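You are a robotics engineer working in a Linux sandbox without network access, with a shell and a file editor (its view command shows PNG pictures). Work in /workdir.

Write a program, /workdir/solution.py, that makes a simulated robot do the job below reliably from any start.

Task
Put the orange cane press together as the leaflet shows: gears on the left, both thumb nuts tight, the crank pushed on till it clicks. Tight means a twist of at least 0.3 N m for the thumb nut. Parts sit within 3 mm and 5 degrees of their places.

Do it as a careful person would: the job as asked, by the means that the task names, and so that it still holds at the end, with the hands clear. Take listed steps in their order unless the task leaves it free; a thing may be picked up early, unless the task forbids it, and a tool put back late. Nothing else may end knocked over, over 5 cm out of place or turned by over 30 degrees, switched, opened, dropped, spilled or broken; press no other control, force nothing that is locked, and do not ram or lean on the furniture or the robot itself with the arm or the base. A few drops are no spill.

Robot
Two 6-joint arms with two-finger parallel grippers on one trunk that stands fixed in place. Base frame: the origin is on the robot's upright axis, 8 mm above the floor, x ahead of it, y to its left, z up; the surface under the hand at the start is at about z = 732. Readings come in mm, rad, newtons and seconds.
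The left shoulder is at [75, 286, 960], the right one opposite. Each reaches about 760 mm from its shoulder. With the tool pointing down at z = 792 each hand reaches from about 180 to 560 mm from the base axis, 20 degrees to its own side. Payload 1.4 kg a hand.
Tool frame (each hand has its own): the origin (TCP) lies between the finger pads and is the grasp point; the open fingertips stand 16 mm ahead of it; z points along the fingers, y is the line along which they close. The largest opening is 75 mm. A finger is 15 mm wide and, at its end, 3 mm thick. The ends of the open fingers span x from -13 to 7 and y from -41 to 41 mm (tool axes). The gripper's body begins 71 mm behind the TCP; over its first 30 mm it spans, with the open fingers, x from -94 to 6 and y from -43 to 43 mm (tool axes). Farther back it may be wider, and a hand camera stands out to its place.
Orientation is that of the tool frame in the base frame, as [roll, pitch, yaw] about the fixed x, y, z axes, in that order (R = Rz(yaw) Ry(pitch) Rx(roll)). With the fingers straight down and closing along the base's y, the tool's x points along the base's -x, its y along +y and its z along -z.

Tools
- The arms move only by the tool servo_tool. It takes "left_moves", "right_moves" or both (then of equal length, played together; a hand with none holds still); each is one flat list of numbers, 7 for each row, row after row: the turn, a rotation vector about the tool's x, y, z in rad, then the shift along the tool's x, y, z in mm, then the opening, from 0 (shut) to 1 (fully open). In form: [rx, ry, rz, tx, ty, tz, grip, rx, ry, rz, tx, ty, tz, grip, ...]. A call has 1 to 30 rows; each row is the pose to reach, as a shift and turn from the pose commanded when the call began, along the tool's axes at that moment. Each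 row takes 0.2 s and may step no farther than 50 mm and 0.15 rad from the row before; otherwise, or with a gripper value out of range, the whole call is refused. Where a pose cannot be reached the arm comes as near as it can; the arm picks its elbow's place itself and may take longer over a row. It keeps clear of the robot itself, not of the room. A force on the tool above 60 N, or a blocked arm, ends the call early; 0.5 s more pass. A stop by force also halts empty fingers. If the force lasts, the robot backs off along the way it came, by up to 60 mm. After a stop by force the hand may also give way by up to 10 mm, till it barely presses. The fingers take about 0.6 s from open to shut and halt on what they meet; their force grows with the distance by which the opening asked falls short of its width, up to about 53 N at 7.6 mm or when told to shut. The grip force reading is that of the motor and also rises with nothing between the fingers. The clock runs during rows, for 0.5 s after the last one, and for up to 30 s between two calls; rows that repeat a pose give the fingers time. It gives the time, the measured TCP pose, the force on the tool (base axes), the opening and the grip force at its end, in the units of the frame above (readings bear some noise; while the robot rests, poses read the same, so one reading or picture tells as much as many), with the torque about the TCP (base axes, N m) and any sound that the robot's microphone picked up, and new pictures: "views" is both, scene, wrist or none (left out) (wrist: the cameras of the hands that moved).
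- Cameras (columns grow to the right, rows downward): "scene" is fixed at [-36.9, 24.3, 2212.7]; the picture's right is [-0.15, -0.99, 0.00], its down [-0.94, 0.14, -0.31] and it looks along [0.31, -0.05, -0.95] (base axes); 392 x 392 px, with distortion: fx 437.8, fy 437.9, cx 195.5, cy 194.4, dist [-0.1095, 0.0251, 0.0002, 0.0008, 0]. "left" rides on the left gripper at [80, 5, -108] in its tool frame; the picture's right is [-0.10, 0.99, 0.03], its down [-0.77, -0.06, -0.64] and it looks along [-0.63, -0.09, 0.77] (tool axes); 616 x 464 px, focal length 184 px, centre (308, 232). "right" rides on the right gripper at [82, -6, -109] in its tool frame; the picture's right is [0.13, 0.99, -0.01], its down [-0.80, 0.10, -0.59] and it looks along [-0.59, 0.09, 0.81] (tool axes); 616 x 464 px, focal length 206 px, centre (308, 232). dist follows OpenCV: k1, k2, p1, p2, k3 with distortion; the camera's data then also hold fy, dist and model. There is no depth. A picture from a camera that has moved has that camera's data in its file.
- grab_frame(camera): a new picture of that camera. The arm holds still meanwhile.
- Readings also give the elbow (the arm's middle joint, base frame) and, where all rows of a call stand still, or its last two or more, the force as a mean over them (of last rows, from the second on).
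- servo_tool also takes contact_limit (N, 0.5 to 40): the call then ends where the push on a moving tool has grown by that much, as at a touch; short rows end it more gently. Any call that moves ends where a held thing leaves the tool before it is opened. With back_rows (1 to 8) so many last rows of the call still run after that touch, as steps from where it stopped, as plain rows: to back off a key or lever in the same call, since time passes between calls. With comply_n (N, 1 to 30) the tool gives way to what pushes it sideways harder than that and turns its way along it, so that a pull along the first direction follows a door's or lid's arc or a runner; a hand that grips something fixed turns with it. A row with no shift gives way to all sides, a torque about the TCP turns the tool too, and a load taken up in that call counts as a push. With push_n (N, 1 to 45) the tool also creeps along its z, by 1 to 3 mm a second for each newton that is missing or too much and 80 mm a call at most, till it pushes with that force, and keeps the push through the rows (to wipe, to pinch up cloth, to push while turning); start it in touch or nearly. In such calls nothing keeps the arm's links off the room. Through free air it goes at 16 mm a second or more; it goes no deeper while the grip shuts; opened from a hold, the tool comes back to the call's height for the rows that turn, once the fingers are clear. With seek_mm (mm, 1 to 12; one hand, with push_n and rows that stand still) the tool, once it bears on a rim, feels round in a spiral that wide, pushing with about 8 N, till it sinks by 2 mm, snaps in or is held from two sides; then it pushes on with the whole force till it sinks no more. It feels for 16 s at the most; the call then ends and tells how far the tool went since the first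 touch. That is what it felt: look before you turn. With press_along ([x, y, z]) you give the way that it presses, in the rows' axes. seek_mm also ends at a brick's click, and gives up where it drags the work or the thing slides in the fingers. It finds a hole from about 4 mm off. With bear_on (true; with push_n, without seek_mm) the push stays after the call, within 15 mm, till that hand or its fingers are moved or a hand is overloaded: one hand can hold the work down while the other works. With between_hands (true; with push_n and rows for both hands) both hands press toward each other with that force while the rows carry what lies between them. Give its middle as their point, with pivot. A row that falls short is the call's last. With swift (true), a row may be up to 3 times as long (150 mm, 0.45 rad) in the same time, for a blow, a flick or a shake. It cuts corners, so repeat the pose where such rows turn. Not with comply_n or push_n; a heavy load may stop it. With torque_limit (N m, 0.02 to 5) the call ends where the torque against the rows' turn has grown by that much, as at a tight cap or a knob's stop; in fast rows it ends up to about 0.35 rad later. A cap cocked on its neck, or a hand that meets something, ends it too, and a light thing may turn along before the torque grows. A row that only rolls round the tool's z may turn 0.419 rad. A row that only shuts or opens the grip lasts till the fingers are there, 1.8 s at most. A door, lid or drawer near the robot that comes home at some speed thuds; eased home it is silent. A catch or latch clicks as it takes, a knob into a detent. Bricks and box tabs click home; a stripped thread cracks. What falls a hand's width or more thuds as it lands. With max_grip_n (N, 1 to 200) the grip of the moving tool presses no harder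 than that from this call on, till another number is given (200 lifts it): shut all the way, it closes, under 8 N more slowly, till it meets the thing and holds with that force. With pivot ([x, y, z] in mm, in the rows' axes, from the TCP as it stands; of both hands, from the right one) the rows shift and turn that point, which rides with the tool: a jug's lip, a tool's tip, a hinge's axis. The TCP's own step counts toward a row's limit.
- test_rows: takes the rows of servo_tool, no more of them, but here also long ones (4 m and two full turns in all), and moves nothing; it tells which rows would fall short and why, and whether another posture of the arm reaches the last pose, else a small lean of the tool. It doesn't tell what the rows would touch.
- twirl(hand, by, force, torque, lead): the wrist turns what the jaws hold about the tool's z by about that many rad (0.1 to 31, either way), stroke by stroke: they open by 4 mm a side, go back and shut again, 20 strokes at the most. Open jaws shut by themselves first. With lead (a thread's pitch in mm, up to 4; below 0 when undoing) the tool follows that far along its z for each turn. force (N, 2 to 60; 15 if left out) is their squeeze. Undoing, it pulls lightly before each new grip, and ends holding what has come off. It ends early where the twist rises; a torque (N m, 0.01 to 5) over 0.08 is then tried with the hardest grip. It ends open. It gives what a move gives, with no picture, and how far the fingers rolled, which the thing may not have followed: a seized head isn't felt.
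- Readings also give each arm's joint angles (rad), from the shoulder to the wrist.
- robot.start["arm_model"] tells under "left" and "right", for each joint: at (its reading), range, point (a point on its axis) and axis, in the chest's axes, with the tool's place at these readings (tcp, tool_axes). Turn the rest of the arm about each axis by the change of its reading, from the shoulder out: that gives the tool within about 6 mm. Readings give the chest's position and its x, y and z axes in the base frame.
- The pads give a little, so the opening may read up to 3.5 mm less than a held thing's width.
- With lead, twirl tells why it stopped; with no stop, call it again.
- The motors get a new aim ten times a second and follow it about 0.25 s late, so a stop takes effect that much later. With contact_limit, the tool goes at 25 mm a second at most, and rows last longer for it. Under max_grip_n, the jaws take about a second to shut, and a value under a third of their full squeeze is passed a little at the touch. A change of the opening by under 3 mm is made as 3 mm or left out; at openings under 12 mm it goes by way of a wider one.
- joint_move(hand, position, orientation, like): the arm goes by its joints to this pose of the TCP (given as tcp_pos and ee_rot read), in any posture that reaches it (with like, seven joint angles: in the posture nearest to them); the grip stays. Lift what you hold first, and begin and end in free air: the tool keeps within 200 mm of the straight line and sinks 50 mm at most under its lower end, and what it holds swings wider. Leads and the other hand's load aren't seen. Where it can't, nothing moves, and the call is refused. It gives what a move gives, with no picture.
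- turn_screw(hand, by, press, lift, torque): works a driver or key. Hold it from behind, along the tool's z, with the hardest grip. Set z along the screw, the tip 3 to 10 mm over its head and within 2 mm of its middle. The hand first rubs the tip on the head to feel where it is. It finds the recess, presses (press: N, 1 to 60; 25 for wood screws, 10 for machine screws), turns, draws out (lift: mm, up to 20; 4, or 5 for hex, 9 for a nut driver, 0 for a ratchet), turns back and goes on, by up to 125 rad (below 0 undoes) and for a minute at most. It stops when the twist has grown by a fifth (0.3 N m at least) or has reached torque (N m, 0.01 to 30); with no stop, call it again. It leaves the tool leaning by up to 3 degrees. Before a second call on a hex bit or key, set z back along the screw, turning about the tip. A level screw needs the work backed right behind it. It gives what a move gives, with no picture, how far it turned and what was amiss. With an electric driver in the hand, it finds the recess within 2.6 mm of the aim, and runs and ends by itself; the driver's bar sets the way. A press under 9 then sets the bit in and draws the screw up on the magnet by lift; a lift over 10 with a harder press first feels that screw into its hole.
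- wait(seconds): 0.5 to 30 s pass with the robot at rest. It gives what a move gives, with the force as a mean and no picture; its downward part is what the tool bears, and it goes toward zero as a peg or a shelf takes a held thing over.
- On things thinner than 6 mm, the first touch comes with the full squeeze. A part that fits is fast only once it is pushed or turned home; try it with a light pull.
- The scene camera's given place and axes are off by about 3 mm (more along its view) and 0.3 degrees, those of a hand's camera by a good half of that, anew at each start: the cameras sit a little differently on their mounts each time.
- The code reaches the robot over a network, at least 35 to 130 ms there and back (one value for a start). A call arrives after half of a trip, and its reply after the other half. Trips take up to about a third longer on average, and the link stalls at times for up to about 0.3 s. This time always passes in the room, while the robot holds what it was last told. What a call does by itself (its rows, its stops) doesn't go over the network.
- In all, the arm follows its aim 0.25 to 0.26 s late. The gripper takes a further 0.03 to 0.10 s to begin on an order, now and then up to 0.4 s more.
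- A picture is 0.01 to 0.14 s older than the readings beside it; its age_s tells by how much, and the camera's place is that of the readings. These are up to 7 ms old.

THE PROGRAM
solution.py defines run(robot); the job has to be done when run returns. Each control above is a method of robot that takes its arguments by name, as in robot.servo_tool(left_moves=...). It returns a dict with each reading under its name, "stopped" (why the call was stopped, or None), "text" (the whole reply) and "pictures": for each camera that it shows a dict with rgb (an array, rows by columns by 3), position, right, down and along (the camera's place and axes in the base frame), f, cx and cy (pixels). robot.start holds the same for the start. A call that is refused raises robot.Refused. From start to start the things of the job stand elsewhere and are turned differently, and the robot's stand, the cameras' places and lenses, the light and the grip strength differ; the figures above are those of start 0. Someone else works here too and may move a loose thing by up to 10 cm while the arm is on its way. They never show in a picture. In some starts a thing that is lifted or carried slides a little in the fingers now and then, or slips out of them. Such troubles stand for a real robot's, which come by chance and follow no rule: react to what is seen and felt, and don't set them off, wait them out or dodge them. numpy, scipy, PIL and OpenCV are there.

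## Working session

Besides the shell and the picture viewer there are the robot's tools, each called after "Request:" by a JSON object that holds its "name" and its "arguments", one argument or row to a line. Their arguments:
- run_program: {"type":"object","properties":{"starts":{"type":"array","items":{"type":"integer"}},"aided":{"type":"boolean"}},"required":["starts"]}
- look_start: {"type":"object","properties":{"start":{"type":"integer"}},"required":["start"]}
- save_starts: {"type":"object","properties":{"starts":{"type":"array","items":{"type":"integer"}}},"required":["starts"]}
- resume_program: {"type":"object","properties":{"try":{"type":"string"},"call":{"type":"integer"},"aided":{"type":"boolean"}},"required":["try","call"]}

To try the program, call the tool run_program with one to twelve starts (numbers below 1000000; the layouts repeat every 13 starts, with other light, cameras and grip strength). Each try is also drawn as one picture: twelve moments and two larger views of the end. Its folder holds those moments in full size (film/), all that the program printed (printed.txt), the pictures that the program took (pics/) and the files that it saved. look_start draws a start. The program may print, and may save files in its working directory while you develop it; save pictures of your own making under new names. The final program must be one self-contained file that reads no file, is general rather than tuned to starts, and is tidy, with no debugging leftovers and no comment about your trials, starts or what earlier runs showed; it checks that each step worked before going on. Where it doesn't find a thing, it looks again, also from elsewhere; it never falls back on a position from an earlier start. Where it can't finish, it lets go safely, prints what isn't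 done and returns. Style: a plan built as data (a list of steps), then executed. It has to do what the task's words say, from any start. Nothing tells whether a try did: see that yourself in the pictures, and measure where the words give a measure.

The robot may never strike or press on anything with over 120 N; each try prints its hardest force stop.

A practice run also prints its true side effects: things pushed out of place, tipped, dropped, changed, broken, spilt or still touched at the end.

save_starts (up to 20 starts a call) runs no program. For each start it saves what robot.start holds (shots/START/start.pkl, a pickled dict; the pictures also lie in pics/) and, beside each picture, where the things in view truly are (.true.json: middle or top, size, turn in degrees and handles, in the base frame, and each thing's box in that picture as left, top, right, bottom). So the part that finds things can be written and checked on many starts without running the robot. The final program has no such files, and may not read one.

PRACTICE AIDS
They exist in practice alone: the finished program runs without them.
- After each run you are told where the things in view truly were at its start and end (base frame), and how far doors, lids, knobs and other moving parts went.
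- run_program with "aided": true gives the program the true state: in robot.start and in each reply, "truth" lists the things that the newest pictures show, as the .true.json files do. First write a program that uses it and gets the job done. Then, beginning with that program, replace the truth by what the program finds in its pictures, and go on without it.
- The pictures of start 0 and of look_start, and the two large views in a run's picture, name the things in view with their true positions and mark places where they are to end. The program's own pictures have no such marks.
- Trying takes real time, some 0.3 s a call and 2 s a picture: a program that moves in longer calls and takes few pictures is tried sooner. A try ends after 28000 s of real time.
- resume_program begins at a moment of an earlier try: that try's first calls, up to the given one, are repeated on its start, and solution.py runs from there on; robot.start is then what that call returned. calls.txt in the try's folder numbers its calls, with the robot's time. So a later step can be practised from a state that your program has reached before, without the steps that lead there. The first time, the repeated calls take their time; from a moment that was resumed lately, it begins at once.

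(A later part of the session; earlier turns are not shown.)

```bash
cd /workdir && cat src/p8*.py
```

```text
# ------------------------------------------------------------------------------------- planning

FAR = 25
HAND_OVER_COST = 4.0
STROKE_STEP = 7.5 * DEG
PARKED = (-70, 290, 1040, 15)
HEEL = (-92, 0, -55, 1)


def stance(side, inwards, radius, height, tilt):
    """Joint angles for a tool place that is given round the arm's own base, in degrees and mm."""
    azimuth = SIDES[side] * inwards * DEG
    x, y, _ = arm_base(side) + radius * turn("z", azimuth)[:3, 0]
    return inverse(side, tool_pose((x, y, height), azimuth, tilt * DEG))


def gap(a, A, b, B):
    """The clearance between two shapes at their poses, up to FAR."""
    least = FAR
    for shape, other, T in ((a, b, inv(B) @ A), (b, a, inv(A) @ B)):
        points = apply(T, shape.skin)
        points = points[((points > other.low - FAR) & (points < other.high + FAR)).all(1)]
        if len(points):
            least = min(least, other.distance(points).min())
    return least


def cheapest(costs, toll, patience=40, best=np.inf):
    """About the least sum of cost and toll below `best`, and its index. Tolls are never negative and dear to work out."""
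    choice = None
    for flat in np.argsort(costs, axis=None)[:patience]:
        index = np.unravel_index(flat, costs.shape)
        if costs[index] >= best - 0.3:
            break
        total = costs[index] + toll(*index)
        if total < best:
            best, choice = total, index
    return best, choice


def raised(T, way):
    return shift(*np.moveaxis(way, -1, 0)) @ T


def way_out(tool, length=60):
    """The way by which a tool leaves a thing on the table: half upwards, half backwards."""
    return length * unit(Z - tool[..., :3, 2])


class Room:
    """What an arm has to keep clear of while the other one is parked, or at the postures `beside` it."""

    def __init__(self, world, hand, ignored=None, beside=None):
        self.hand, self.floor, self.tolls = hand, origin(world.table.pose())[2], {}
        self.load = [(thing.kind.bulk, inv(hand.pose()) @ world.body(thing)) for thing in world.things if thing.carrier is hand]
        self.obstacles = [(SHELF, np.eye(4))] + [(thing.kind.bulk, world.body(thing)) for thing in world.things
                                                 if thing.carrier is not hand and thing is not ignored]
        self.obstacles += [body for q in beside or [stance(hand.partner.side, *PARKED)] for body in hand.partner.bodies(q, FULL_OPENING)]
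        corners = [apply(T, shape.corners) for shape, T in self.obstacles]
        self.low, self.high = np.array([c.min(0) for c in corners]), np.array([c.max(0) for c in corners])

    def clearance(self, bodies):
        """The least gap between these bodies and any obstacle, and their height over the table."""
        least, lowest = FAR, np.inf
        for shape, T in bodies:
            corners = apply(T, shape.corners)
            lowest = min(lowest, corners[:, 2].min())
            for i in np.flatnonzero(((corners.max(0) > self.low - FAR) & (corners.min(0) < self.high + FAR)).all(1)):
                if least > 0:
                    least = min(least, gap(shape, T, *self.obstacles[i]))
        return least, lowest - self.floor

    def strain(self, tools, ways):
        """The cost of standing at these tool poses and at the ends of their ways; infinite out of reach."""
        hand, ways = self.hand, np.broadcast_to(ways, origin(tools).shape)
        cost = np.full(tools.shape[:-2], np.inf)
        heights = tools[..., 2, :] @ np.c_[hand.bracket.value[:, 3], HEEL] - self.floor
        able = (tools[..., 2, 2] < -0.3) & (heights > (22, 3)).all(-1) & (norm(origin(tools) - arm_base(hand.side)) < 770)
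        if able.any():
            spare = np.minimum(*(leeway(hand.joints(T, 1)) for T in (tools[able], raised(tools[able], ways[able]))))
            cost[able] = np.where(spare > 0.035, 0.06 / spare, np.inf) + 14 * (1 + tools[able][:, 2, 2])**2
            for T in hand.tried:
                cost[able] += 3 * np.exp(-np.square((tools[able] - T) / (0.6, 0.6, 0.6, 50)).sum((1, 2)))
        return cost

    def crowding(self, tool, way, opening):
        """The cost of how close the arm comes to things on a straight way; infinite if it touches."""
        key = np.r_[tool[:3, :3].ravel() * 50, origin(tool), way, opening].round().astype(int).tobytes()
        if key not in self.tolls:
            least = FAR
            for q in self.hand.joints(raised(tool, way * np.linspace(0, 1, 2 + int(norm(way) / 25))[:, None])):
                if least > 1:
                    clear, height = self.clearance(self.hand.bodies(q, opening))
                    least = min(least, clear, 4 * height)
            self.tolls[key] = 8 / min(least, 12) - 8 / 12 if least > 1 else np.inf
        return self.tolls[key]

    def freedom(self, q, opening):
        tool = self.hand.pose(q)
        clear, height = self.clearance(self.hand.bodies(q, opening) + [(shape, tool @ T) for shape, T in self.load])
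        return min(clear, height / 3)

    def escapes(self, q):
        """Postures above or behind q, for a route to pass."""
        T = forward(self.hand.side, q)
        near = [q] + [inverse(self.hand.side, raised(T, way)) for way in (50 * Z, 110 * Z, -60 * T[:3, 2], -130 * T[:3, 2])]
        found = np.array([p - (0, lift, 0, 0, 0, 0) for p in near for lift in (0, 0.12, 0.3, 0.55)])[1:]
        return found[leeway(found) > 0.02]

    def route(self, goal, opening):
        """Joint waypoints from where the arm is to the goal, clear of everything."""
        ends = np.array([self.hand.q, goal])
        nodes = np.vstack([ends, *map(self.escapes, ends)])
        at_ends = np.array([self.freedom(q, opening) for q in ends])

        def passable(q):
            allowed = (np.minimum(at_ends - 1.5, 0.7 * at_ends) + 0.1 * norm((q - ends) * LEVERS)).min()
            return self.freedom(q, opening) > min(allowed, FAR - 3)

        nodes = nodes[[passable(q) for q in nodes]]
        lengths = norm((nodes[:, None] - nodes) * LEVERS) + 20
        tested = set()
        while True:
            total, before = dijkstra(lengths, indices=1, return_predecessors=True)
            if np.isinf(total[0]):
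                raise Setback("there is no clear way for the arm")
            way = [0]
            while way[-1] != 1:
                a, b = way[-1], before[way[-1]]
                if (a, b) not in tested and not all(map(passable, np.linspace(nodes[a], nodes[b], 2 + int(lengths[a, b] / 22))[1:-1])):
                    lengths[a, b] = lengths[b, a] = np.inf
                    break
                tested.add((a, b))
                way.append(b)
            else:
                return nodes[way[1:]]


def insight(shape, eye, bodies):
    """How sharply the edges seen from an eye fix the pose of a shape. Eye and bodies are given in its frame."""
    edges = shape.edges_seen(eye, 100)
    edges = edges[in_sight(eye, edges[:, 0], bodies)]
    rays = edges[:, 0] - eye
    across = np.cross(rays, edges[:, 1])
    slope = np.c_[unit(across), np.cross(edges[:, 0] - shape.centre, unit(across)) / shape.radius]
    return slope.T * (5e6 * edges[:, 4, 2] * norm(across) / norm(rays)**4) @ slope


def best_view(world, hand, thing, beside=None):
    """The tool pose from which a hand's camera adds most to what the other hand's camera sees of a thing."""
    room, shape, body = Room(world, hand, beside=beside), thing.kind.shape, world.body(thing)
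    middle = apply(body, [shape.centre])[0]
    bearing = math.atan2(*(middle - arm_base(hand.side))[1::-1])
    aside, above, far = grid(np.arange(-100, 101, 20) * DEG, np.array([8, 25, 45, 65]) * DEG, (130, 170, 220, 290, 380))
    eyes = middle + origin(turn("z", bearing + aside) @ turn("y", above) @ shift(-far))
    aside, tilt, roll = grid((-0.5, 0, 0.5), (0.1, 0.45, 0.8), np.arange(-1.5, 1.6, 0.5))
    attitudes = tool_pose((0, 0, 0), bearing + aside, tilt, roll)
    tools = raised(attitudes, eyes[:, None] - origin(attitudes @ hand.lens))
    middles = apply(inv(tools), [middle]).reshape(-1, 3)
    framed = (unit(apply(inv(hand.lens), middles))[:, 2] > 0.8) & ~gripper_shape(FULL_OPENING).hides(origin(hand.lens), middles, 15)
    costs = np.where(framed.reshape(len(eyes), -1), room.strain(tools, 0 * Z) / 3, np.inf)
    others = [(other.kind.shape, world.body(other)) for other in world.things if other is not thing]
    others = [(other, inv(body) @ T, 0.5) for other, T in others + hand.partner.bodies(hand.partner.q, hand.partner.width) * bool(beside)]
    known = np.eye(6) / 25 + 0.2 * bool(beside) * insight(shape, origin(inv(body) @ hand.partner.pose() @ hand.partner.lens), ())
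    for i in np.flatnonzero(np.isfinite(costs.min(1))):
        costs[i] += 3 * math.log(np.trace(inv(known + insight(shape, apply(inv(body), eyes[i:i + 1])[0], others))))
    _, choice = cheapest(costs, lambda *i: np.inf if room.freedom(hand.joints(tools[i]), FULL_OPENING) < FAR - 1 else 0, 2000)
    if choice is None:
        raise Setback(f"the {thing.kind.name} cannot be looked at")
    return tools[choice]


def best_stroke(world, seat, nut):
    """The hand and its tool poses, in the frame of a nut's seat, for the easiest clockwise stroke about the stud."""
    holds = world.sized(np.array([T for T, _, _ in grips((0, 0, 13), ALONG_Y, NUT_WIDTH)]))
    tools = turn("z", -STROKE_STEP * np.arange(72)) @ holds[:, None]
    rooms = [Room(world, hand, nut) for hand in world.arms]
    strains = np.array([room.strain(seat @ tools, 14 * Z) for room in rooms])
    counts = np.arange(5, 26, 4)
    costs = np.array([[strains[..., first:first + count].mean(-1) + 60 / count for first in range(48)] for count in counts])

    def toll(length, first, h, hold):
        start = seat @ tools[hold, first:first + 1]
        if np.isinf(rooms[h].strain(start, THREAD_LENGTH * Z + way_out(start, 35))[0]):
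            return np.inf
        return max(rooms[h].crowding(seat @ tool, 0 * Z, NUT_WIDTH + 16) for tool in tools[hold, first:first + counts[length]:2]) / 2

    _, choice = cheapest(costs, toll, 1500)
    if choice is None:
        raise Setback("the nut cannot be turned")
    length, first, h, hold = choice
    return world.arms[h], tools[hold, first:first + counts[length]]


def best_pull(world, thing):
    """The hand, the tool pose with its shut fingertips on the thing, and the way by which to drag the thing nearer."""
    body, shape = world.body(thing), thing.kind.shape
    rooms = [Room(world, hand, thing) for hand in world.arms]
    middle = apply(body, [shape.centre])[0]
    points = apply(body, shape.faces[0][shape.faces[1] @ body[2, :3] > 0.7])
    which, tilt, roll = grid(np.arange(len(points)), np.arange(20, 70, 8) * DEG, np.arange(-90, 91, 45) * DEG)
    tools, ways, costs = [], [], []
    for room in rooms:
        bearing = math.atan2(*(middle - arm_base(room.hand.side))[1::-1])
        aside, length = grid(np.arange(-60, 61, 15) * DEG, (40, 60, 80))
        pulls = -length[:, None] * turn("z", bearing + aside)[:, :3, 0]
        clear = np.array([room.clearance([(thing.kind.bulk, raised(body, pull * part)) for part in (0.4, 0.7, 1)])[0] for pull in pulls])
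        safe = sample(depth_in(world.table_top & (AREA_X > 270)), cell(middle + pulls)[None])[0] > 40
        gains = np.where(safe & (clear > 4), length * np.cos(aside) + 3 * clear, -np.inf)
        tools.append(tool_pose(points[which].T, bearing, tilt, roll) @ shift(z=-2 * PAD))
        ways.append(pulls[gains.argmax()])
        costs.append(room.strain(tools[-1], 40 * Z) + 6 * (norm(points[which] - middle) / shape.radius)**2 - gains.max() / 20)

    def toll(h, i):
        if gap(gripper_shape(0), raised(tools[h][i], 7 * Z), shape, body) < 2:
            return np.inf
        return rooms[h].crowding(tools[h][i], ways[h], 0)

    _, choice = cheapest(np.array(costs), toll, 600)
    if choice is None:
        raise Setback(f"the {thing.kind.name} is out of reach")
    return world.arms[choice[0]], tools[choice[0]][choice[1]], ways[choice[0]]


def free_spots(world, thing, rests):
    """Poses for a thing on bare table in front of the robot, and what each costs."""
    kind, bare = thing.kind, world.table_top & (world.trust == 1)
    for other in world.things:
        if other is not thing:
            plan = cell(apply(world.body(other), other.kind.bulk.corners))
            cv2.fillConvexPoly(bare, cv2.convexHull(plan.round().astype(np.int32)), 0)
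    x, y, yaw = grid(np.arange(280, 620, 20), np.arange(-440, 450, 20), np.arange(0, 360, 30) * DEG)
    poses, prices = [], []
    for rest in map(world.sized, rests):
        places = shift(x, y) @ turn("z", yaw) @ shift(*-apply(rest, [kind.shape.centre])[0, :2]) @ rest
        spare = sample(depth_in(bare), cell(apply(places, kind.bulk.skin[::4]))).min(1)
        costs = np.where(spare > 15, 35 / np.clip(spare, 1, 70), np.inf) + np.hypot(x - 380, y) / 300
        for _ in range(100 if len(rests) < 3 else 48):
            i = costs.argmin()
            poses.append(world.table.pose() @ places[i])
            prices.append(costs[i])
            costs[(np.hypot(x - x[i], y - y[i]) < 85) & (yaw == yaw[i])] = np.inf
    return np.array(poses), np.array(prices)


def opening_for(width):
    return min(width + 18, FULL_OPENING)


class Planner:
    """Chooses hands, grips and, where need be, spots to set a thing down on its way to a step's seat.

    `lying` is what it should cost to finish by each hand, from each spot, with each grip.
    """

    def __init__(self, world, step):
        self.world, self.step = world, step
        poses, widths, self.grip_costs = map(np.array, zip(*step.kind.grips))
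        self.grips, self.widths = world.sized(poses), widths * world.scale
        self.rooms = self.seat_costs = self.spots = self.tips = self.lying = None

    def best_seat(self, room, grip, width):
        """The cost and the number of the easiest release."""
        step, frame = self.step, self.world.frame.pose()
        ways = (step.entry + step.hover - step.drops)[:, None] * self.world.scale * (frame[:3, :3] @ step.direction)
        tools = frame @ shift(step.shove) @ self.world.sized(step.releases) @ grip
        return cheapest(step.drops / 20 + room.strain(tools, ways), lambda i: room.crowding(tools[i], ways[i], width + 6))

    def prospects(self, thing):
        """What it should cost to finish once either hand holds the thing by each grip."""
        self.rooms = [Room(self.world, hand, thing) for hand in self.world.arms]
        if self.seat_costs is None or np.isinf(self.seat_costs).all():
            self.seat_costs = np.array([[self.best_seat(room, *grip)[0] for grip in zip(self.grips, self.widths)] for room in self.rooms])
        if np.isinf(self.seat_costs).all():
            raise Setback("the seat is out of reach")
        kind, pose = thing.kind, thing.pose() if thing.carrier is self.world.table else thing.home
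        rests, self.tips = kind.falls if kind in (GREEN, BLUE) else kind.rests, np.zeros(1)
        if kind.tip and pose[2, 2] < 0.9:
            rests, self.tips = kind.rests + kind.falls, np.array([0, -kind.tip, kind.tip])
        self.spots, prices = free_spots(self.world, thing, rests)
        strains = np.array([self.laying(room, self.grips)[1] for room in self.rooms])
        held = self.seat_costs
        for _ in range(4):
            self.lying = (prices + HAND_OVER_COST)[:, None] + strains[..., 0] + (self.grip_costs + held)[:, None]
            held = np.minimum(self.seat_costs, (strains.min(-1) + self.lying.min((0, 2))[:, None]).min(1))
        return held

    def laying(self, room, grips):
        """The tool poses that set the thing down, by spot, grip and how far it is tipped, and their costs."""
        tipped = grips[:, None] @ shift(z=PAD) @ turn("y", self.tips) @ shift(z=-PAD)
        tools = shift(z=12 * np.abs(self.tips)) @ self.spots[:, None, None] @ tipped
        return tools, room.strain(tools, 45 * Z) + 2 * np.abs(self.tips)

    def pick_toll(self, rooms, pose, h, g):
        tool = pose @ self.grips[g]
        return rooms[h].crowding(tool, way_out(tool), opening_for(self.widths[g]))

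    def best_spot(self, room, grip, width, limit, patience):
        """The cost to finish by way of the best spot, if it is below the limit, and that spot with its tool pose."""
        (tools, strains), hoped = self.laying(room, grip[None]), self.lying.min((0, 2))

        def toll(i, *how):
            crowding = room.crowding(tools[i][how], way_out(tools[i][how]), opening_for(width))
            if np.isinf(crowding):
                return crowding
            return crowding + cheapest(self.lying[:, i], functools.partial(self.pick_toll, self.rooms, self.spots[i]), 20)[0] - hoped[i]

        cost, choice = cheapest(hoped[:, None, None] + strains, toll, patience, limit)
        return cost, choice and (self.spots[choice[0]], tools[choice])

    def best_grip(self, thing, favourites=()):
        """The hand, the turn of the thing, the grip and its width by which to pick the thing up, or None."""
        held, poses = self.prospects(thing), thing.pose() @ thing.kind.turns
        tools = poses[:, None] @ self.grips
        rooms = [Room(self.world, hand) for hand in self.world.arms]
        strains = [room.strain(tools, way_out(tools)) + (room.hand not in favourites) / 2 for room in rooms]

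        def toll(h, t, g):
            crowding = self.pick_toll(rooms, poses[t], h, g)
            if np.isinf(crowding):
                return crowding
            return crowding + self.best_spot(self.rooms[h], self.grips[g], self.widths[g], self.seat_costs[h, g], 8)[0] - held[h, g]

        _, choice = cheapest((held + self.grip_costs)[:, None] + strains, toll, 1200)
        return choice and (self.world.arms[choice[0]], thing.kind.turns[choice[1]], self.grips[choice[2]], self.widths[choice[2]])

    def best_place(self, thing):
        """Where the hand that holds the thing should put it: the number of a release, or else a spot on the table."""
        self.prospects(thing)
        hand, grip = thing.carrier, inv(thing.place.value)
        room = self.rooms[self.world.arms.index(hand)]
        seat_cost, seat = self.best_seat(room, grip, hand.width)
        _, spot = self.best_spot(room, grip, hand.width, seat_cost - 2, 100)
        if spot:
            return None, spot
        if not seat:
            raise Setback(f"there is no place to put the {thing.kind.name}")
        self.seat_costs = None
        return seat[0], None
```

```bash
cd /workdir && cat src/p7*.py && cat dev/harness.py && dev/lg 038_147 'XXXX' | tail -40
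```

```text
# ------------------------------------------------------------------------------- moving a hand

FULL_OPENING = 75
LIGHT_TOUCH = 11
MOST_BEND = 0.475
LEVERS = np.array([450, 450, 350, 250, 200, 130])
STIFFNESS = 1000 * np.array([80, 80, 80, 10, 10, 10])
ROWS_LATE = np.array([0.3, 0.3, 0.3, 1, 1, 1])
USUAL_DRAG = DEG * np.array([[-0.45, -1.25, -0.9, -0.72, -0.6, -0.6], [0.36, 1.15, 1.1, 0.65, 0.52, 0.52]])
JOINT_SETS = np.array(list(itertools.product((0.0, 1.0), repeat=6)))[1:]


class Setback(Exception):
    """Something did not go as meant; the step goes on from how things are now."""


def tolerance(x, y, z, degrees):
    return np.r_[x, y, z, np.ones(3) * degrees * DEG]


def paced(waypoints, mm):
    """Rows along joint waypoints that start and end gently, about `mm` apart."""
    q = np.array(waypoints)
    along = np.r_[0, np.cumsum(norm(np.diff(q, axis=0) * LEVERS))]
    at = along[-1] * (1 - np.cos(np.linspace(0, math.pi, math.ceil(along[-1] / mm) + 2)[1:])) / 2
    return np.stack([np.interp(at, along, joint) for joint in q.T], 1)


def subdivided(side, q, longest):
    """The rows after the first, cut up where they are more than so many plain rows long, and the pieces of each."""
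    T = forward(side, q)
    steps = difference(T[1:], T[:-1])
    pieces = 1 + (np.maximum(norm(steps[:, :3]) / 45, norm(steps[:, 3:]) / 0.14) / longest).astype(int)
    return np.vstack([np.linspace(a, b, n + 1)[1:] for a, b, n in zip(q, q[1:], pieces)]), pieces


class Hand(Arm):
    """Drives an arm. A joint stirs only once its aim leads by its drag (backwards, forwards).

    That drag and the `weight` of the load, which hangs at `load_point` in the tool frame, are learnt.
    Tool poses that were `tried` in a step are shunned for the rest of it.
    """

    def __init__(self, robot, side, belief):
        super().__init__(side, belief, robot.start, robot.start["pictures"][side])
        self.robot, self.aim, self.opening = robot, self.q, self.width
        self.drag, self.clicks = USUAL_DRAG.copy(), 0
        self.tried = []
        self.bear(0.0)

    def bear(self, weight, point=(0, 0, 0)):
        self.weight, self.weight_variance, self.load_point = weight, (0.5 * weight)**2, shift(*point)

    def picture(self):
        return self.robot.grab_frame(camera=self.side)["pictures"][self.side]

    def rest_here(self):
        """Sets the aim to where the arm is, so that it is known again."""
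        self.aim = self.q
        T = forward(self.side, self.q)
        with contextlib.suppress(self.robot.Refused):
            self.take(self.robot.joint_move(hand=self.side, position=origin(T).tolist(),
                                            orientation=Rotation.from_matrix(T[:3, :3]).as_euler("xyz").tolist()))

    def play(self, aims, openings=None, **limits):
        """Plays rows of joint aims and openings in mm. Tells whether they ran through without meeting a limit."""
        aims = np.clip(aims, np.maximum(JOINT_LOW, (-9, -9, STRETCHED + 0.03, -9, -9, -9)), JOINT_HIGH)
        aims, pieces = subdivided(self.side, np.vstack([self.aim, aims]), 1 if limits else 3)
        openings = np.repeat(np.clip(self.opening if openings is None else openings, 0 * pieces, FULL_OPENING), pieces)
        for first in range(0, len(aims), 30):
            chunk, grip = aims[first:first + 30], openings[first:first + 30]
            rows = untwist(inv(forward(self.side, self.aim)) @ forward(self.side, chunk))
            moves = np.c_[rows[:, 3:], rows[:, :3], grip / FULL_OPENING].ravel().tolist()
            reply = self.robot.servo_tool(**{self.side + "_moves": moves}, **(limits or {"swift": True}))
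            self.take(reply)
            self.aim, self.opening = chunk[-1], grip[-1]
            self.clicks += bool(re.search("heard.*(snap|click)", reply["text"]))
            if reply["stopped"] or "out of reach" in reply["text"]:
                self.partner.take(reply)
                self.partner.rest_here()
                self.rest_here()
                if limits:
                    return False
                raise Setback(f"the {self.side} arm stopped short: {reply['stopped'] or 'out of reach'}")
        return True

    def bend(self, q, force, point):
        """The lead of the aims at which a point that rides with the tool exerts a force."""
        return force @ jacobian(self.side, q, point)[:3] / STIFFNESS

    def band(self, q):
        """The leads between which the joints stick. Their drag grows as the arm reaches out."""
        growth = 1 + np.array([0, 0.5, 0.3, 0.45, 0, 0]) * (gravity_load(q)[1] - 0.95)
        return self.drag * growth + self.bend(q, self.weight * Z, self.load_point)

    def lead(self, q, direction=0.0):
        """How far the aims should lead for joints that move this way (-1 to 1)."""
        back, forth = self.band(q)
        return (back + forth) / 2 + 0.46 * (forth - back) * direction

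    def grip(self, opening):
        self.play([self.q + self.lead(self.q)] * 3, opening)

    def release(self, spare):
        """Opens the fingers by that much, and takes the aims back just as the load goes."""
        laden = self.q + self.lead(self.q)
        self.bear(0.0)
        self.play([laden] + [self.q + self.lead(self.q)] * 3, self.width + spare)

    def aims(self, path):
        steps = np.diff([self.q, *path, path[-1]], axis=0)
        leads = [self.lead(q, np.tanh(step / (0.005 * DEG))) for q, step in zip(path, steps)]
        return path + leads + ROWS_LATE * np.vstack([(steps[:-2] + steps[1:-1]) / 2, np.zeros(6)])

    def glide(self, waypoints, mm=35, opening=None):
        self.play(self.aims(paced([self.q, *waypoints], mm)), opening)

    def weigh(self, before):
        """Learns the weight of the load from how the joints trail after a move through free air."""
        moved = np.abs(self.q - before) > DEG
        surplus = (self.aim - self.q - self.lead(self.q, 1.08 * np.sign(self.q - before)))[moved]
        slope = self.bend(self.q, Z, self.load_point)[moved]
        self.weight_variance /= 1 + self.weight_variance * slope @ slope / (0.3 * DEG)**2
        self.weight += self.weight_variance * slope @ surplus / (0.3 * DEG)**2

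    def line(self, *poses):
        """Joint waypoints for straight ways between tool poses."""
        return list(self.joints(np.vstack([between(A, B, 8) for A, B in zip(poses, poses[1:])])))

    def slide(self, *poses, mm=12):
        self.glide(self.line(self.pose(), *poses), mm)

    def feel(self, poses):
        """Follows tool poses row by row, but stops at a light touch."""
        return self.play(self.aims(self.joints(np.array(poses))), contact_limit=LIGHT_TOUCH)

    def rub(self, poses, press, **limits):
        """Follows tool poses while the fingertips press down."""
        path = self.joints(np.vstack([poses, poses[-1:]]))
        return self.play(self.aims(path) + [self.bend(q, -press * Z, shift(z=PAD)) for q in path], **limits)

    def push(self, force, point):
        """Exerts a force, and no torque, at a point that rides with the tool."""
        way = np.linalg.solve(jacobian(self.side, self.q, point), np.r_[force, 0, 0, 0])
        bend = self.bend(self.q, force, point)
        self.play([self.q + self.lead(self.q, np.tanh(600 * way)) + bend / max(1, np.abs(bend).max() / MOST_BEND)] * 3)

    def arc(self, direction, point):
        """The one of the two shoulder joints that moves a point most nearly this way, as joint turns and way for each mm."""
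        motion = jacobian(self.side, self.q, point)[:3, :2].T
        joint = np.abs(unit(motion) @ direction).argmax()
        return np.eye(6)[joint] / (motion[joint] @ direction), motion[joint] / (motion[joint] @ direction)

    def swing(self, turns):
        """Turns joints slowly while the others stick, which is the truest move the arm can make."""
        return self.play(self.aims(np.linspace(self.q, self.q + turns, 9)[1:]), contact_limit=LIGHT_TOUCH)

    def pulse(self, turns):
        """Turns some joints a little by a short push past their drag."""
        q, direction = self.q, np.sign(turns)
        which, yielding = ((direction > 0).astype(int), np.arange(6)), np.array([0.6, 1.3, 1.2, 0.8, 0.5, 0.5])
        push = q + np.where(direction, self.band(q)[which] + turns / yielding, self.lead(q))
        self.play([push, push, q + turns + self.lead(q)])
        gone = (self.q - q) * direction
        missing = (np.abs(turns) - gone) / yielding * np.where(gone > 0.04 * DEG, 0.6, 1.0)
        self.drag[which] += direction * np.clip(missing, -0.4 * DEG, 0.3 * DEG)

    def settle(self, goal, within, point=np.eye(4), axes=np.eye(4), tries=8):
        """Brings a frame that rides with the tool to a goal, within a tolerance along the given axes."""
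        weigh, drag = np.kron(np.eye(2), inv(axes[:3, :3])) / within[:, None], self.drag.copy()
        for left in range(tries, -1, -1):
            error = weigh @ difference(goal, self.pose() @ point)
            miss = np.abs(error).max()
            if miss < 1 or not left:
                self.drag = self.drag if miss < 2 else (self.drag + 2 * drag) / 3
                return miss
            J = weigh @ jacobian(self.side, self.q, point)
            used = J.T * JOINT_SETS[:, :, None]
            turns = np.linalg.solve(used @ used.swapaxes(1, 2) + spread(0.15 * norm(J.T)), used @ error[:, None])[..., 0]
            scatter = JOINT_SETS * norm(J.T) * np.hypot(DEG * np.array([0.05, 0.08, 0.08, 0.06, 0.05, 0.05]), 0.15 * turns)
            self.pulse(np.clip(turns[np.hypot(norm(turns @ J.T - error), norm(scatter)).argmin()], -2 * DEG, 2 * DEG))
from dv import *
import traceback,json
class Proxy:
    def __init__(s,r): s.r=r; s.start=r.start; s.Refused=r.Refused; s.n=0; s.L=[]; s.truth=None; s.clock=0; s.k=0; s.swung=0; s.last=-9; s.rs=[]
    def __getattr__(s,name):
        def f(**k):
            s.n+=1; o=getattr(s.r,name)(**k); s.L.append((s.n,name,k,{a:b for a,b in o.items() if a!='pictures'}))
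            if o.get('truth') and o.get('pictures'): s.truth=o['truth']
            for c,p in (o.get('pictures') or {}).items():
                os.makedirs('raw',exist_ok=True); cv2.imwrite(f'raw/{s.n}.png',p['rgb'][...,::-1]); json.dump({a:np.array(b).tolist() for a,b in p.items() if a!='rgb'},open(f'raw/{s.n}.json','w'))
            s.clock=o.get('clock',s.clock)
            for l in o['text'].split('\n'):
                if any(x in l.lower() for x in('sound','heard','click','thud','crack')) or l.startswith('stopped') and 'grew' not in l and 'touch' not in l: print(f'   [{s.n}] !!',l[:200])
            return o
        return f
def install(P,cfg):
    def trace(cls,name,fmt):
        f=getattr(cls,name)
        def g(*a,**k):
            n=P.n; r=f(*a,**k); t=fmt(r,*a,**k)
            if t: print(f'  [{n}-{P.n}] {name}',t)
            return r
        setattr(cls,name,g)
    def fs(r,h,goal,within,point=np.eye(4),axes=np.eye(4),*a,**k): return f'{r:.1f} '+str((np.kron(np.eye(2),inv(axes[:3,:3]))@difference(h.pose()@point,goal)*np.repeat([1,1/DEG],3)).round(1))+f' F{h.force.round()}'
    trace(Hand,'settle',fs)
    trace(Hand,'grip',lambda r,h,o,*a,**k:f'{o:.0f} -> {h.width}')
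    trace(Hand,'weigh',lambda r,h,*a:h.weight and f'{h.weight:.2f} +-{h.weight_variance**.5:.2f} F{h.force.round()}')
    def fg(r,h,wp,*a,**k):
        if sys._getframe(2).f_code.co_name in('slide',): return 'off '+str((difference(h.pose(),h.pose(wp[-1]))*np.repeat([1,1/DEG],3)).round(1))+f' F{h.force.round()}'
    trace(Hand,'feel',lambda r,h,p:f'{r} off '+str((difference(h.pose(),p[-1])*np.repeat([1,1/DEG],3)).round(1))+f' F{h.force.round()}')
    if cfg.get('GLIDES'): trace(Hand,'glide',fg)
    trace(Hand,'play',lambda r,h,*a,**k:P.A.append((P.n,h.side,h.aim,h.q,h.force,h.moment,h.width,h.drag.copy())))
    trace(Planner,'best_grip',lambda r,p,t,*a:r and f'{r[0].side} at {origin(t.pose()).round()} tilt {math.acos(-(t.pose()@r[1]@r[2])[2,2])/DEG:.0f}')
    trace(Hand,'push',lambda r,h,f,p:f'{norm(f):.0f} F{h.force.round()}')
    wl=Worker.way_left
    def way_left(w,t,s):
        r=wl(w,t,s); f=sys._getframe(1)
        if f.f_code.co_name=='enter' and P.swung==P.n: P.swung=0; print(f'  depth {s.entry-r:.1f}',t.carrier.force)
        elif f.f_code.co_name in('lower_in','push_on'): print(f'  left {r:.1f}')
        return r
    Worker.way_left=way_left
    trace(Hand,'swing',lambda r,h,t:setattr(P,'swung',P.n))
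    def fc(r,w,t,s):
        W=w.world; m=[x for x in P.truth or () if t.kind.name in x['name']]; x=m and min(m,key=lambda x:norm(centre(W,t)-x['centre']))
        return f"off {(difference(P.loc,W.sized(s.seat))*np.repeat([1,1/DEG],3)).round(1)} "+(f"truth {x['centre']} {x['yaw']} {x['tilt']}" if x else '')
    for s in PLAN:
        if s.finish is Worker.check_seat: s.finish=lambda w,t,s:w.check_seat(t,s)
    trace(Worker,'check_seat',fc)
    def fl(r,w,v,t,*a): P.loc=t.place.value; return t.carrier is w.frame and f'{r:.2f}'
    trace(World,'locate',fl)
    trace(Worker,'survey',lambda r,w,*a:f'scale {w.world.scale:.3f} {origin(w.world.frame.pose()).round()} '+' '.join(t.kind.name[:5]+str(origin(t.pose()).round().astype(int)[:2]) for t in w.world.loose_things()))
    ob=World.observe; P.A=[]; os.makedirs('ov',exist_ok=True)
    def observe(w,v,t,*a,**k):
        b=inv(w.frame.pose())@t.pose(); r=ob(w,v,t,*a,**k); who=sys._getframe(1).f_code.co_name
        if t is w.frame: v.fr=r
        P.rs.append(r)
        if who not in("look","survey","track","rating") and not (a and a[0]==np.inf) and not who.startswith("<"):
            d=difference(inv(w.frame.pose())@t.pose(),b)*np.repeat([1,1/DEG],3); R=lambda x:'-' if x is None else '%.2f'%x
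            print(f'  [{P.n}] {who} {R(r)} frame {R(getattr(v,"fr",None))} moved {d.round(1)}'+(' true '+str((-terr(w,t,P.truth)[0]+origin(w.frame.pose())).round(1)) if P.truth and terr(w,t,P.truth)[0] is not None else ''))
            cv2.imwrite(f'ov/{P.n}.jpg',label(draw(v,[(x.kind.shape,w.body(x),w.blockers(v,x)) for x in [t]+[x for x in w.things if x is w.frame or x.carrier is w.frame and x is not t]],3,crop=60,size=(520,520)),f'{P.n} {who} {R(r)}'))
        return r
    World.observe=observe
    tr=World.track
    def track(w,views,t,*a):
        b=inv(w.frame.pose())@t.pose(); P.rs=[]; r=tr(w,views,t,*a); d=difference(inv(w.frame.pose())@t.pose(),b)*np.repeat([1,1/DEG],3)
        m=[x for x in P.truth or () if t.kind.name in x['name']]; x=m and min(m,key=lambda x:norm(centre(w,t)-x['centre']))
        print(f'  [{P.n}] track',*(round(100*x) for x in P.rs),'fr',*(round(100*getattr(v,'fr',0)) for v in views),f'moved {d.round(1)}'+(f" true {(x['centre']-centre(w,t)+origin(w.frame.pose())).round(1)} tilt {math.acos(min(1,t.pose()[2,2]))/DEG:.1f}/{x['tilt']}" if x else ''))
        for k,v in enumerate(views): cv2.imwrite(f'ov/{P.n+1-len(views)+k}.jpg',label(draw(v,[(x.kind.shape,w.body(x),w.blockers(v,x)) for x in [t]+[x for x in w.things if x is w.frame or x.carrier is w.frame and x is not t]],3,crop=45,size=(520,520)),f'{P.n+1-len(views)+k}'))
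        return r
    World.track=track
def run(robot):
    sys.stdout=open('log.txt','w',buffering=1); cfg={}; exec(open('/workdir/dev/cfg.py').read(),globals(),cfg); P=Proxy(robot); install(P,cfg); t0=time.process_time()
    adv=Worker.advance
    def advance(w,step,planner):
        P.k=getattr(P,'k',0)+1 if getattr(P,'last',-9)>=P.n-1 else 0; P.last=P.n
        if P.k>2: raise RuntimeError('stuck')
        save((w,PLAN.index(step),P.n),f's{P.n}.pkl'); print(f'[{P.n}] {step.title} t={P.clock:.0f} cpu={time.process_time()-t0:.0f}'); return adv(w,step,planner)
    Worker.advance=advance
    try:
        if cfg.get('RESUME'): w,first,P.n=load('/workdir/runs/'+cfg['RESUME'],P)
        else: w,first=Worker(P),0; w.begin()
        if 'pre' in cfg: cfg['pre'](w,P)
        for i in cfg.get('STEPS',range(99)):
            if first<=i<len(PLAN) and not w.carry_out(PLAN[i]): print('GAVE UP'); break
        if 'STEPS' not in cfg: w.park()
        save((w,i+1 if 'i' in dir() else first,P.n),f's{P.n}.pkl'); print('END',P.n,P.clock,time.process_time()-t0)
        if 'post' in cfg: cfg['post'](w,P)
    except Exception: traceback.print_exc(file=sys.stdout)
    pickle.dump((P.L,P.A),open('L.pkl','wb'))cat: '/workdir/runs/038_147*/log.txt': No such file or directory
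```

```bash
cd /workdir && cat dev/lg; cat dev/dv.py; tail -40 runs/038_start147/log.txt; ls runs/038_start147
```

```text
#!/bin/bash
# lg RUN [grep -v pattern]
cat /workdir/runs/$1*/log.txt | sed -E 's/ +/ /g; s/\[ /[/g; s/ \]/]/g; s/-0\.( |\])/0\1/g; s/\.( |\])/\1/g; s/look_at_load/load/' | grep -vE "${2:-^$}" | cut -c1-170
import types,io,press,pickle,glob,time,sys,os
os.environ['OPENBLAS_NUM_THREADS']='1'
from press import *
np.set_printoptions(precision=2,suppress=True,linewidth=200)
def draw(view,items,sc=2,crop=None,size=None,up=True):
    im=cv2.resize((255*(view.rgb[...,::-1]/255.)**0.8).astype(np.uint8),None,fx=sc,fy=sc,interpolation=cv2.INTER_CUBIC); first=None
    for k,it in enumerate(items):
        sh,T=it[:2]; C=inv(view.pose())@T; e=sh.edges_seen(origin(inv(C)),2000); P=apply(C,e[:,0])
        if len(it)>2 and isinstance(it[2],list): P=P[in_sight(np.zeros(3),P,[(b,inv(view.pose())@Tb,m) for b,Tb,m in it[2]])]
        uv=view.project(P); uv=uv[(P[:,2]>10)&view.contains(uv)]
        if first is None: first=uv
        for p in uv: cv2.circle(im,tuple(np.round(((p+.5)*sc-.5)*16).astype(int)),12,(255,0,255) if k==0 else (255,255,0),-1,cv2.LINE_AA,4)
    if crop and len(first):
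        c=(first.min(0)+first.max(0))/2; r=max((first.max(0)-first.min(0)).max()/2+crop,25)
        im=cv2.warpAffine(im,np.array([[1,0,(r-c[0])*sc],[0,1,(r-c[1])*sc]]),(int(2*r*sc),)*2)
    if size: im=cv2.resize(im,size,interpolation=cv2.INTER_AREA)
    return np.ascontiguousarray(im[::-1,::-1]) if view.distortion is None and up else im
def mont(ims,cols,f='/workdir/pics/m.png'):
    ims=list(ims)
    while len(ims)%cols: ims.append(ims[0]*0)
    cv2.imwrite(f,np.vstack([np.hstack(ims[i:i+cols]) for i in range(0,len(ims),cols)]))
def label(im,t): cv2.putText(im,t,(3,14),0,.5,(0,0,0),3); cv2.putText(im,t,(3,14),0,.5,(0,255,255),1); return im
def centre(w,t): return apply(w.body(t),[t.kind.shape.centre])[0]
def terr(w,t,truth):
    c=centre(w,t); m=[x for x in truth if t.kind.name in x['name']]
    if not m: return None,None
    x=min(m,key=lambda x:norm(c-x['centre'])); return c-x['centre'],(heading(t.pose())/DEG-x['yaw']+45)%90-45

class Pk(pickle.Pickler):
    def persistent_id(s,o):
        if isinstance(o,Kind): return o.name
        if isinstance(o,types.SimpleNamespace) or type(o).__name__=='Proxy': return 'robot'
def save(o,f): Pk(open(f,'wb')).dump(o)
def load(f,robot=None):
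    u=pickle.Unpickler(open(f,'rb')); K={k.name:k for k in vars(press).values() if isinstance(k,Kind)}; K['robot']=robot
    class U(pickle.Unpickler):
        def persistent_load(s,n): return K[n]
    o=U(open(f,'rb')).load(); w=o[0] if isinstance(o,tuple) else o; W=getattr(w,'world',w)
    if not hasattr(W.arms[0],'partner'):
        W.arms[0].partner,W.arms[1].partner=W.arms[::-1]
        for a in W.arms: a.tried=[]
        for t in W.things: t.home=t.grip=None
        if W is not w: w.out=[w.busy] if w.busy else []
    if not hasattr(W,'trust'): W.trust=np.ones(AREA_X.shape)
    for t in W.things:
        if not hasattr(t,'refits'): t.refits=0; t.last_hold=None
    return o
def loadpic(f):
    import json
    d=json.load(open(f[:-4]+'.json')); d['rgb']=np.ascontiguousarray(cv2.imread(f)[...,::-1]); return d
  [369-373] check_seat off [-0.1 -0.1  1.2 -1.1  0.6 -0.2] truth [352.0, 5.0, 863.0] -91.0 0
[373] top plate t=852 cpu=125
  [373-373] best_grip left at [586. 153. 742.] tilt 20
  [375] confirm 0.76 frame -1.00 moved [-0.8  2.  -0.   0.   0.   0.2] true [353.8  59.7 740. ]
  [376-378] settle 0.5 [-0.6 -0.6 -2.   0.4 -0.1  0. ] F[-0. -1.  0.]
  [378-380] settle 0.4 [-0.1 -0.8  0.   0.5 -0.5  0.1] F[ 0. -0. -0.]
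  [380-381] grip 0 -> 41.1
[382] top plate t=868 cpu=126
  [383] track 66 66 fr -100 moved [-1.  -0.   0.  -0.2  0.3 -0.2] true [354.1  62.5 738.1] tilt 1.5/2
  [384-384] weigh 3.40 +-0.62 F[ 2. -1. -4.]
  [387] track 69 60 69 60 fr 65 67 moved [ 0.1 -0.2 -0.4  0.2 -0.1  0.1] true [353.2  60.  738.8] tilt 2.0/2
  [390] track 70 58 70 58 fr 66 66 moved [-0.2 -0.   0.1 -0.   0.  -0. ] true [354.   59.8 739.1] tilt 1.2/1
  [390-392] settle 0.8 [ 0.4  0.2 -2.3  0.4 -0.  -0. ] F[ 1. -1. -3.]
  depth 10.4 [-0.1 -0.1 -3.6]
  [393-394] feel True off [ 0.2  0.2  2.4 -0.2 -0.2 -0. ] F[ 2. -2. -2.]
  left 2.2
[396] top plate t=895 cpu=130
  [399] tried 0.58 frame -1.00 moved [-0.1  1.2 -0.2  0.2 -0.1  0.2] true [353.6  57.9 740.5]
  [399-399] locate 0.58
  [396-399] check_seat off [-0.1  1.2 -0.2  0.2 -0.1  0.2] truth [354.0, 59.0, 894.0] -91.0 0
[399] left thumb nut t=904 cpu=132
  [399-399] best_grip left at [212.  35. 742.] tilt 25
left thumb nut: there is no clear way for the arm
[399] left thumb nut t=904 cpu=133
  [399-399] best_grip left at [212.  35. 742.] tilt 25
left thumb nut: there is no clear way for the arm
[399] left thumb nut t=904 cpu=134
  [399-399] best_grip left at [212.  35. 742.] tilt 25
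left thumb nut: there is no clear way for the arm
Traceback (most recent call last):
  File "/workdir/dev/harness.py", line 84, in run
    if first<=i<len(PLAN) and not w.carry_out(PLAN[i]): print('GAVE UP'); break
                                  ~~~~~~~~~~~^^^^^^^^^
  File "/workdir/dev/press.py", line 2117, in carry_out
    if self.advance(step, planner):
       ~~~~~~~~~~~~^^^^^^^^^^^^^^^
  File "/workdir/dev/harness.py", line 76, in advance
    if P.k>2: raise RuntimeError('stuck')
              ^^^^^^^^^^^^^^^^^^^^^^^^^^^
RuntimeError: stuck
L.pkl
calls.txt
film
film.png
log.txt
ov
pics
printed.txt
raw
s105.pkl
s122.pkl
s126.pkl
s132.pkl
s147.pkl
s151.pkl
s160.pkl
s175.pkl
s178.pkl
s184.pkl
s191.pkl
s198.pkl
s214.pkl
s218.pkl
s225.pkl
s240.pkl
s244.pkl
s255.pkl
s27.pkl
s275.pkl
s299.pkl
s316.pkl
s319.pkl
s329.pkl
s34.pkl
s343.pkl
s347.pkl
s355.pkl
s369.pkl
s373.pkl
s382.pkl
s396.pkl
s399.pkl
s71.pkl
s83.pkl
s89.pkl
s98.pkl
solution.py
```

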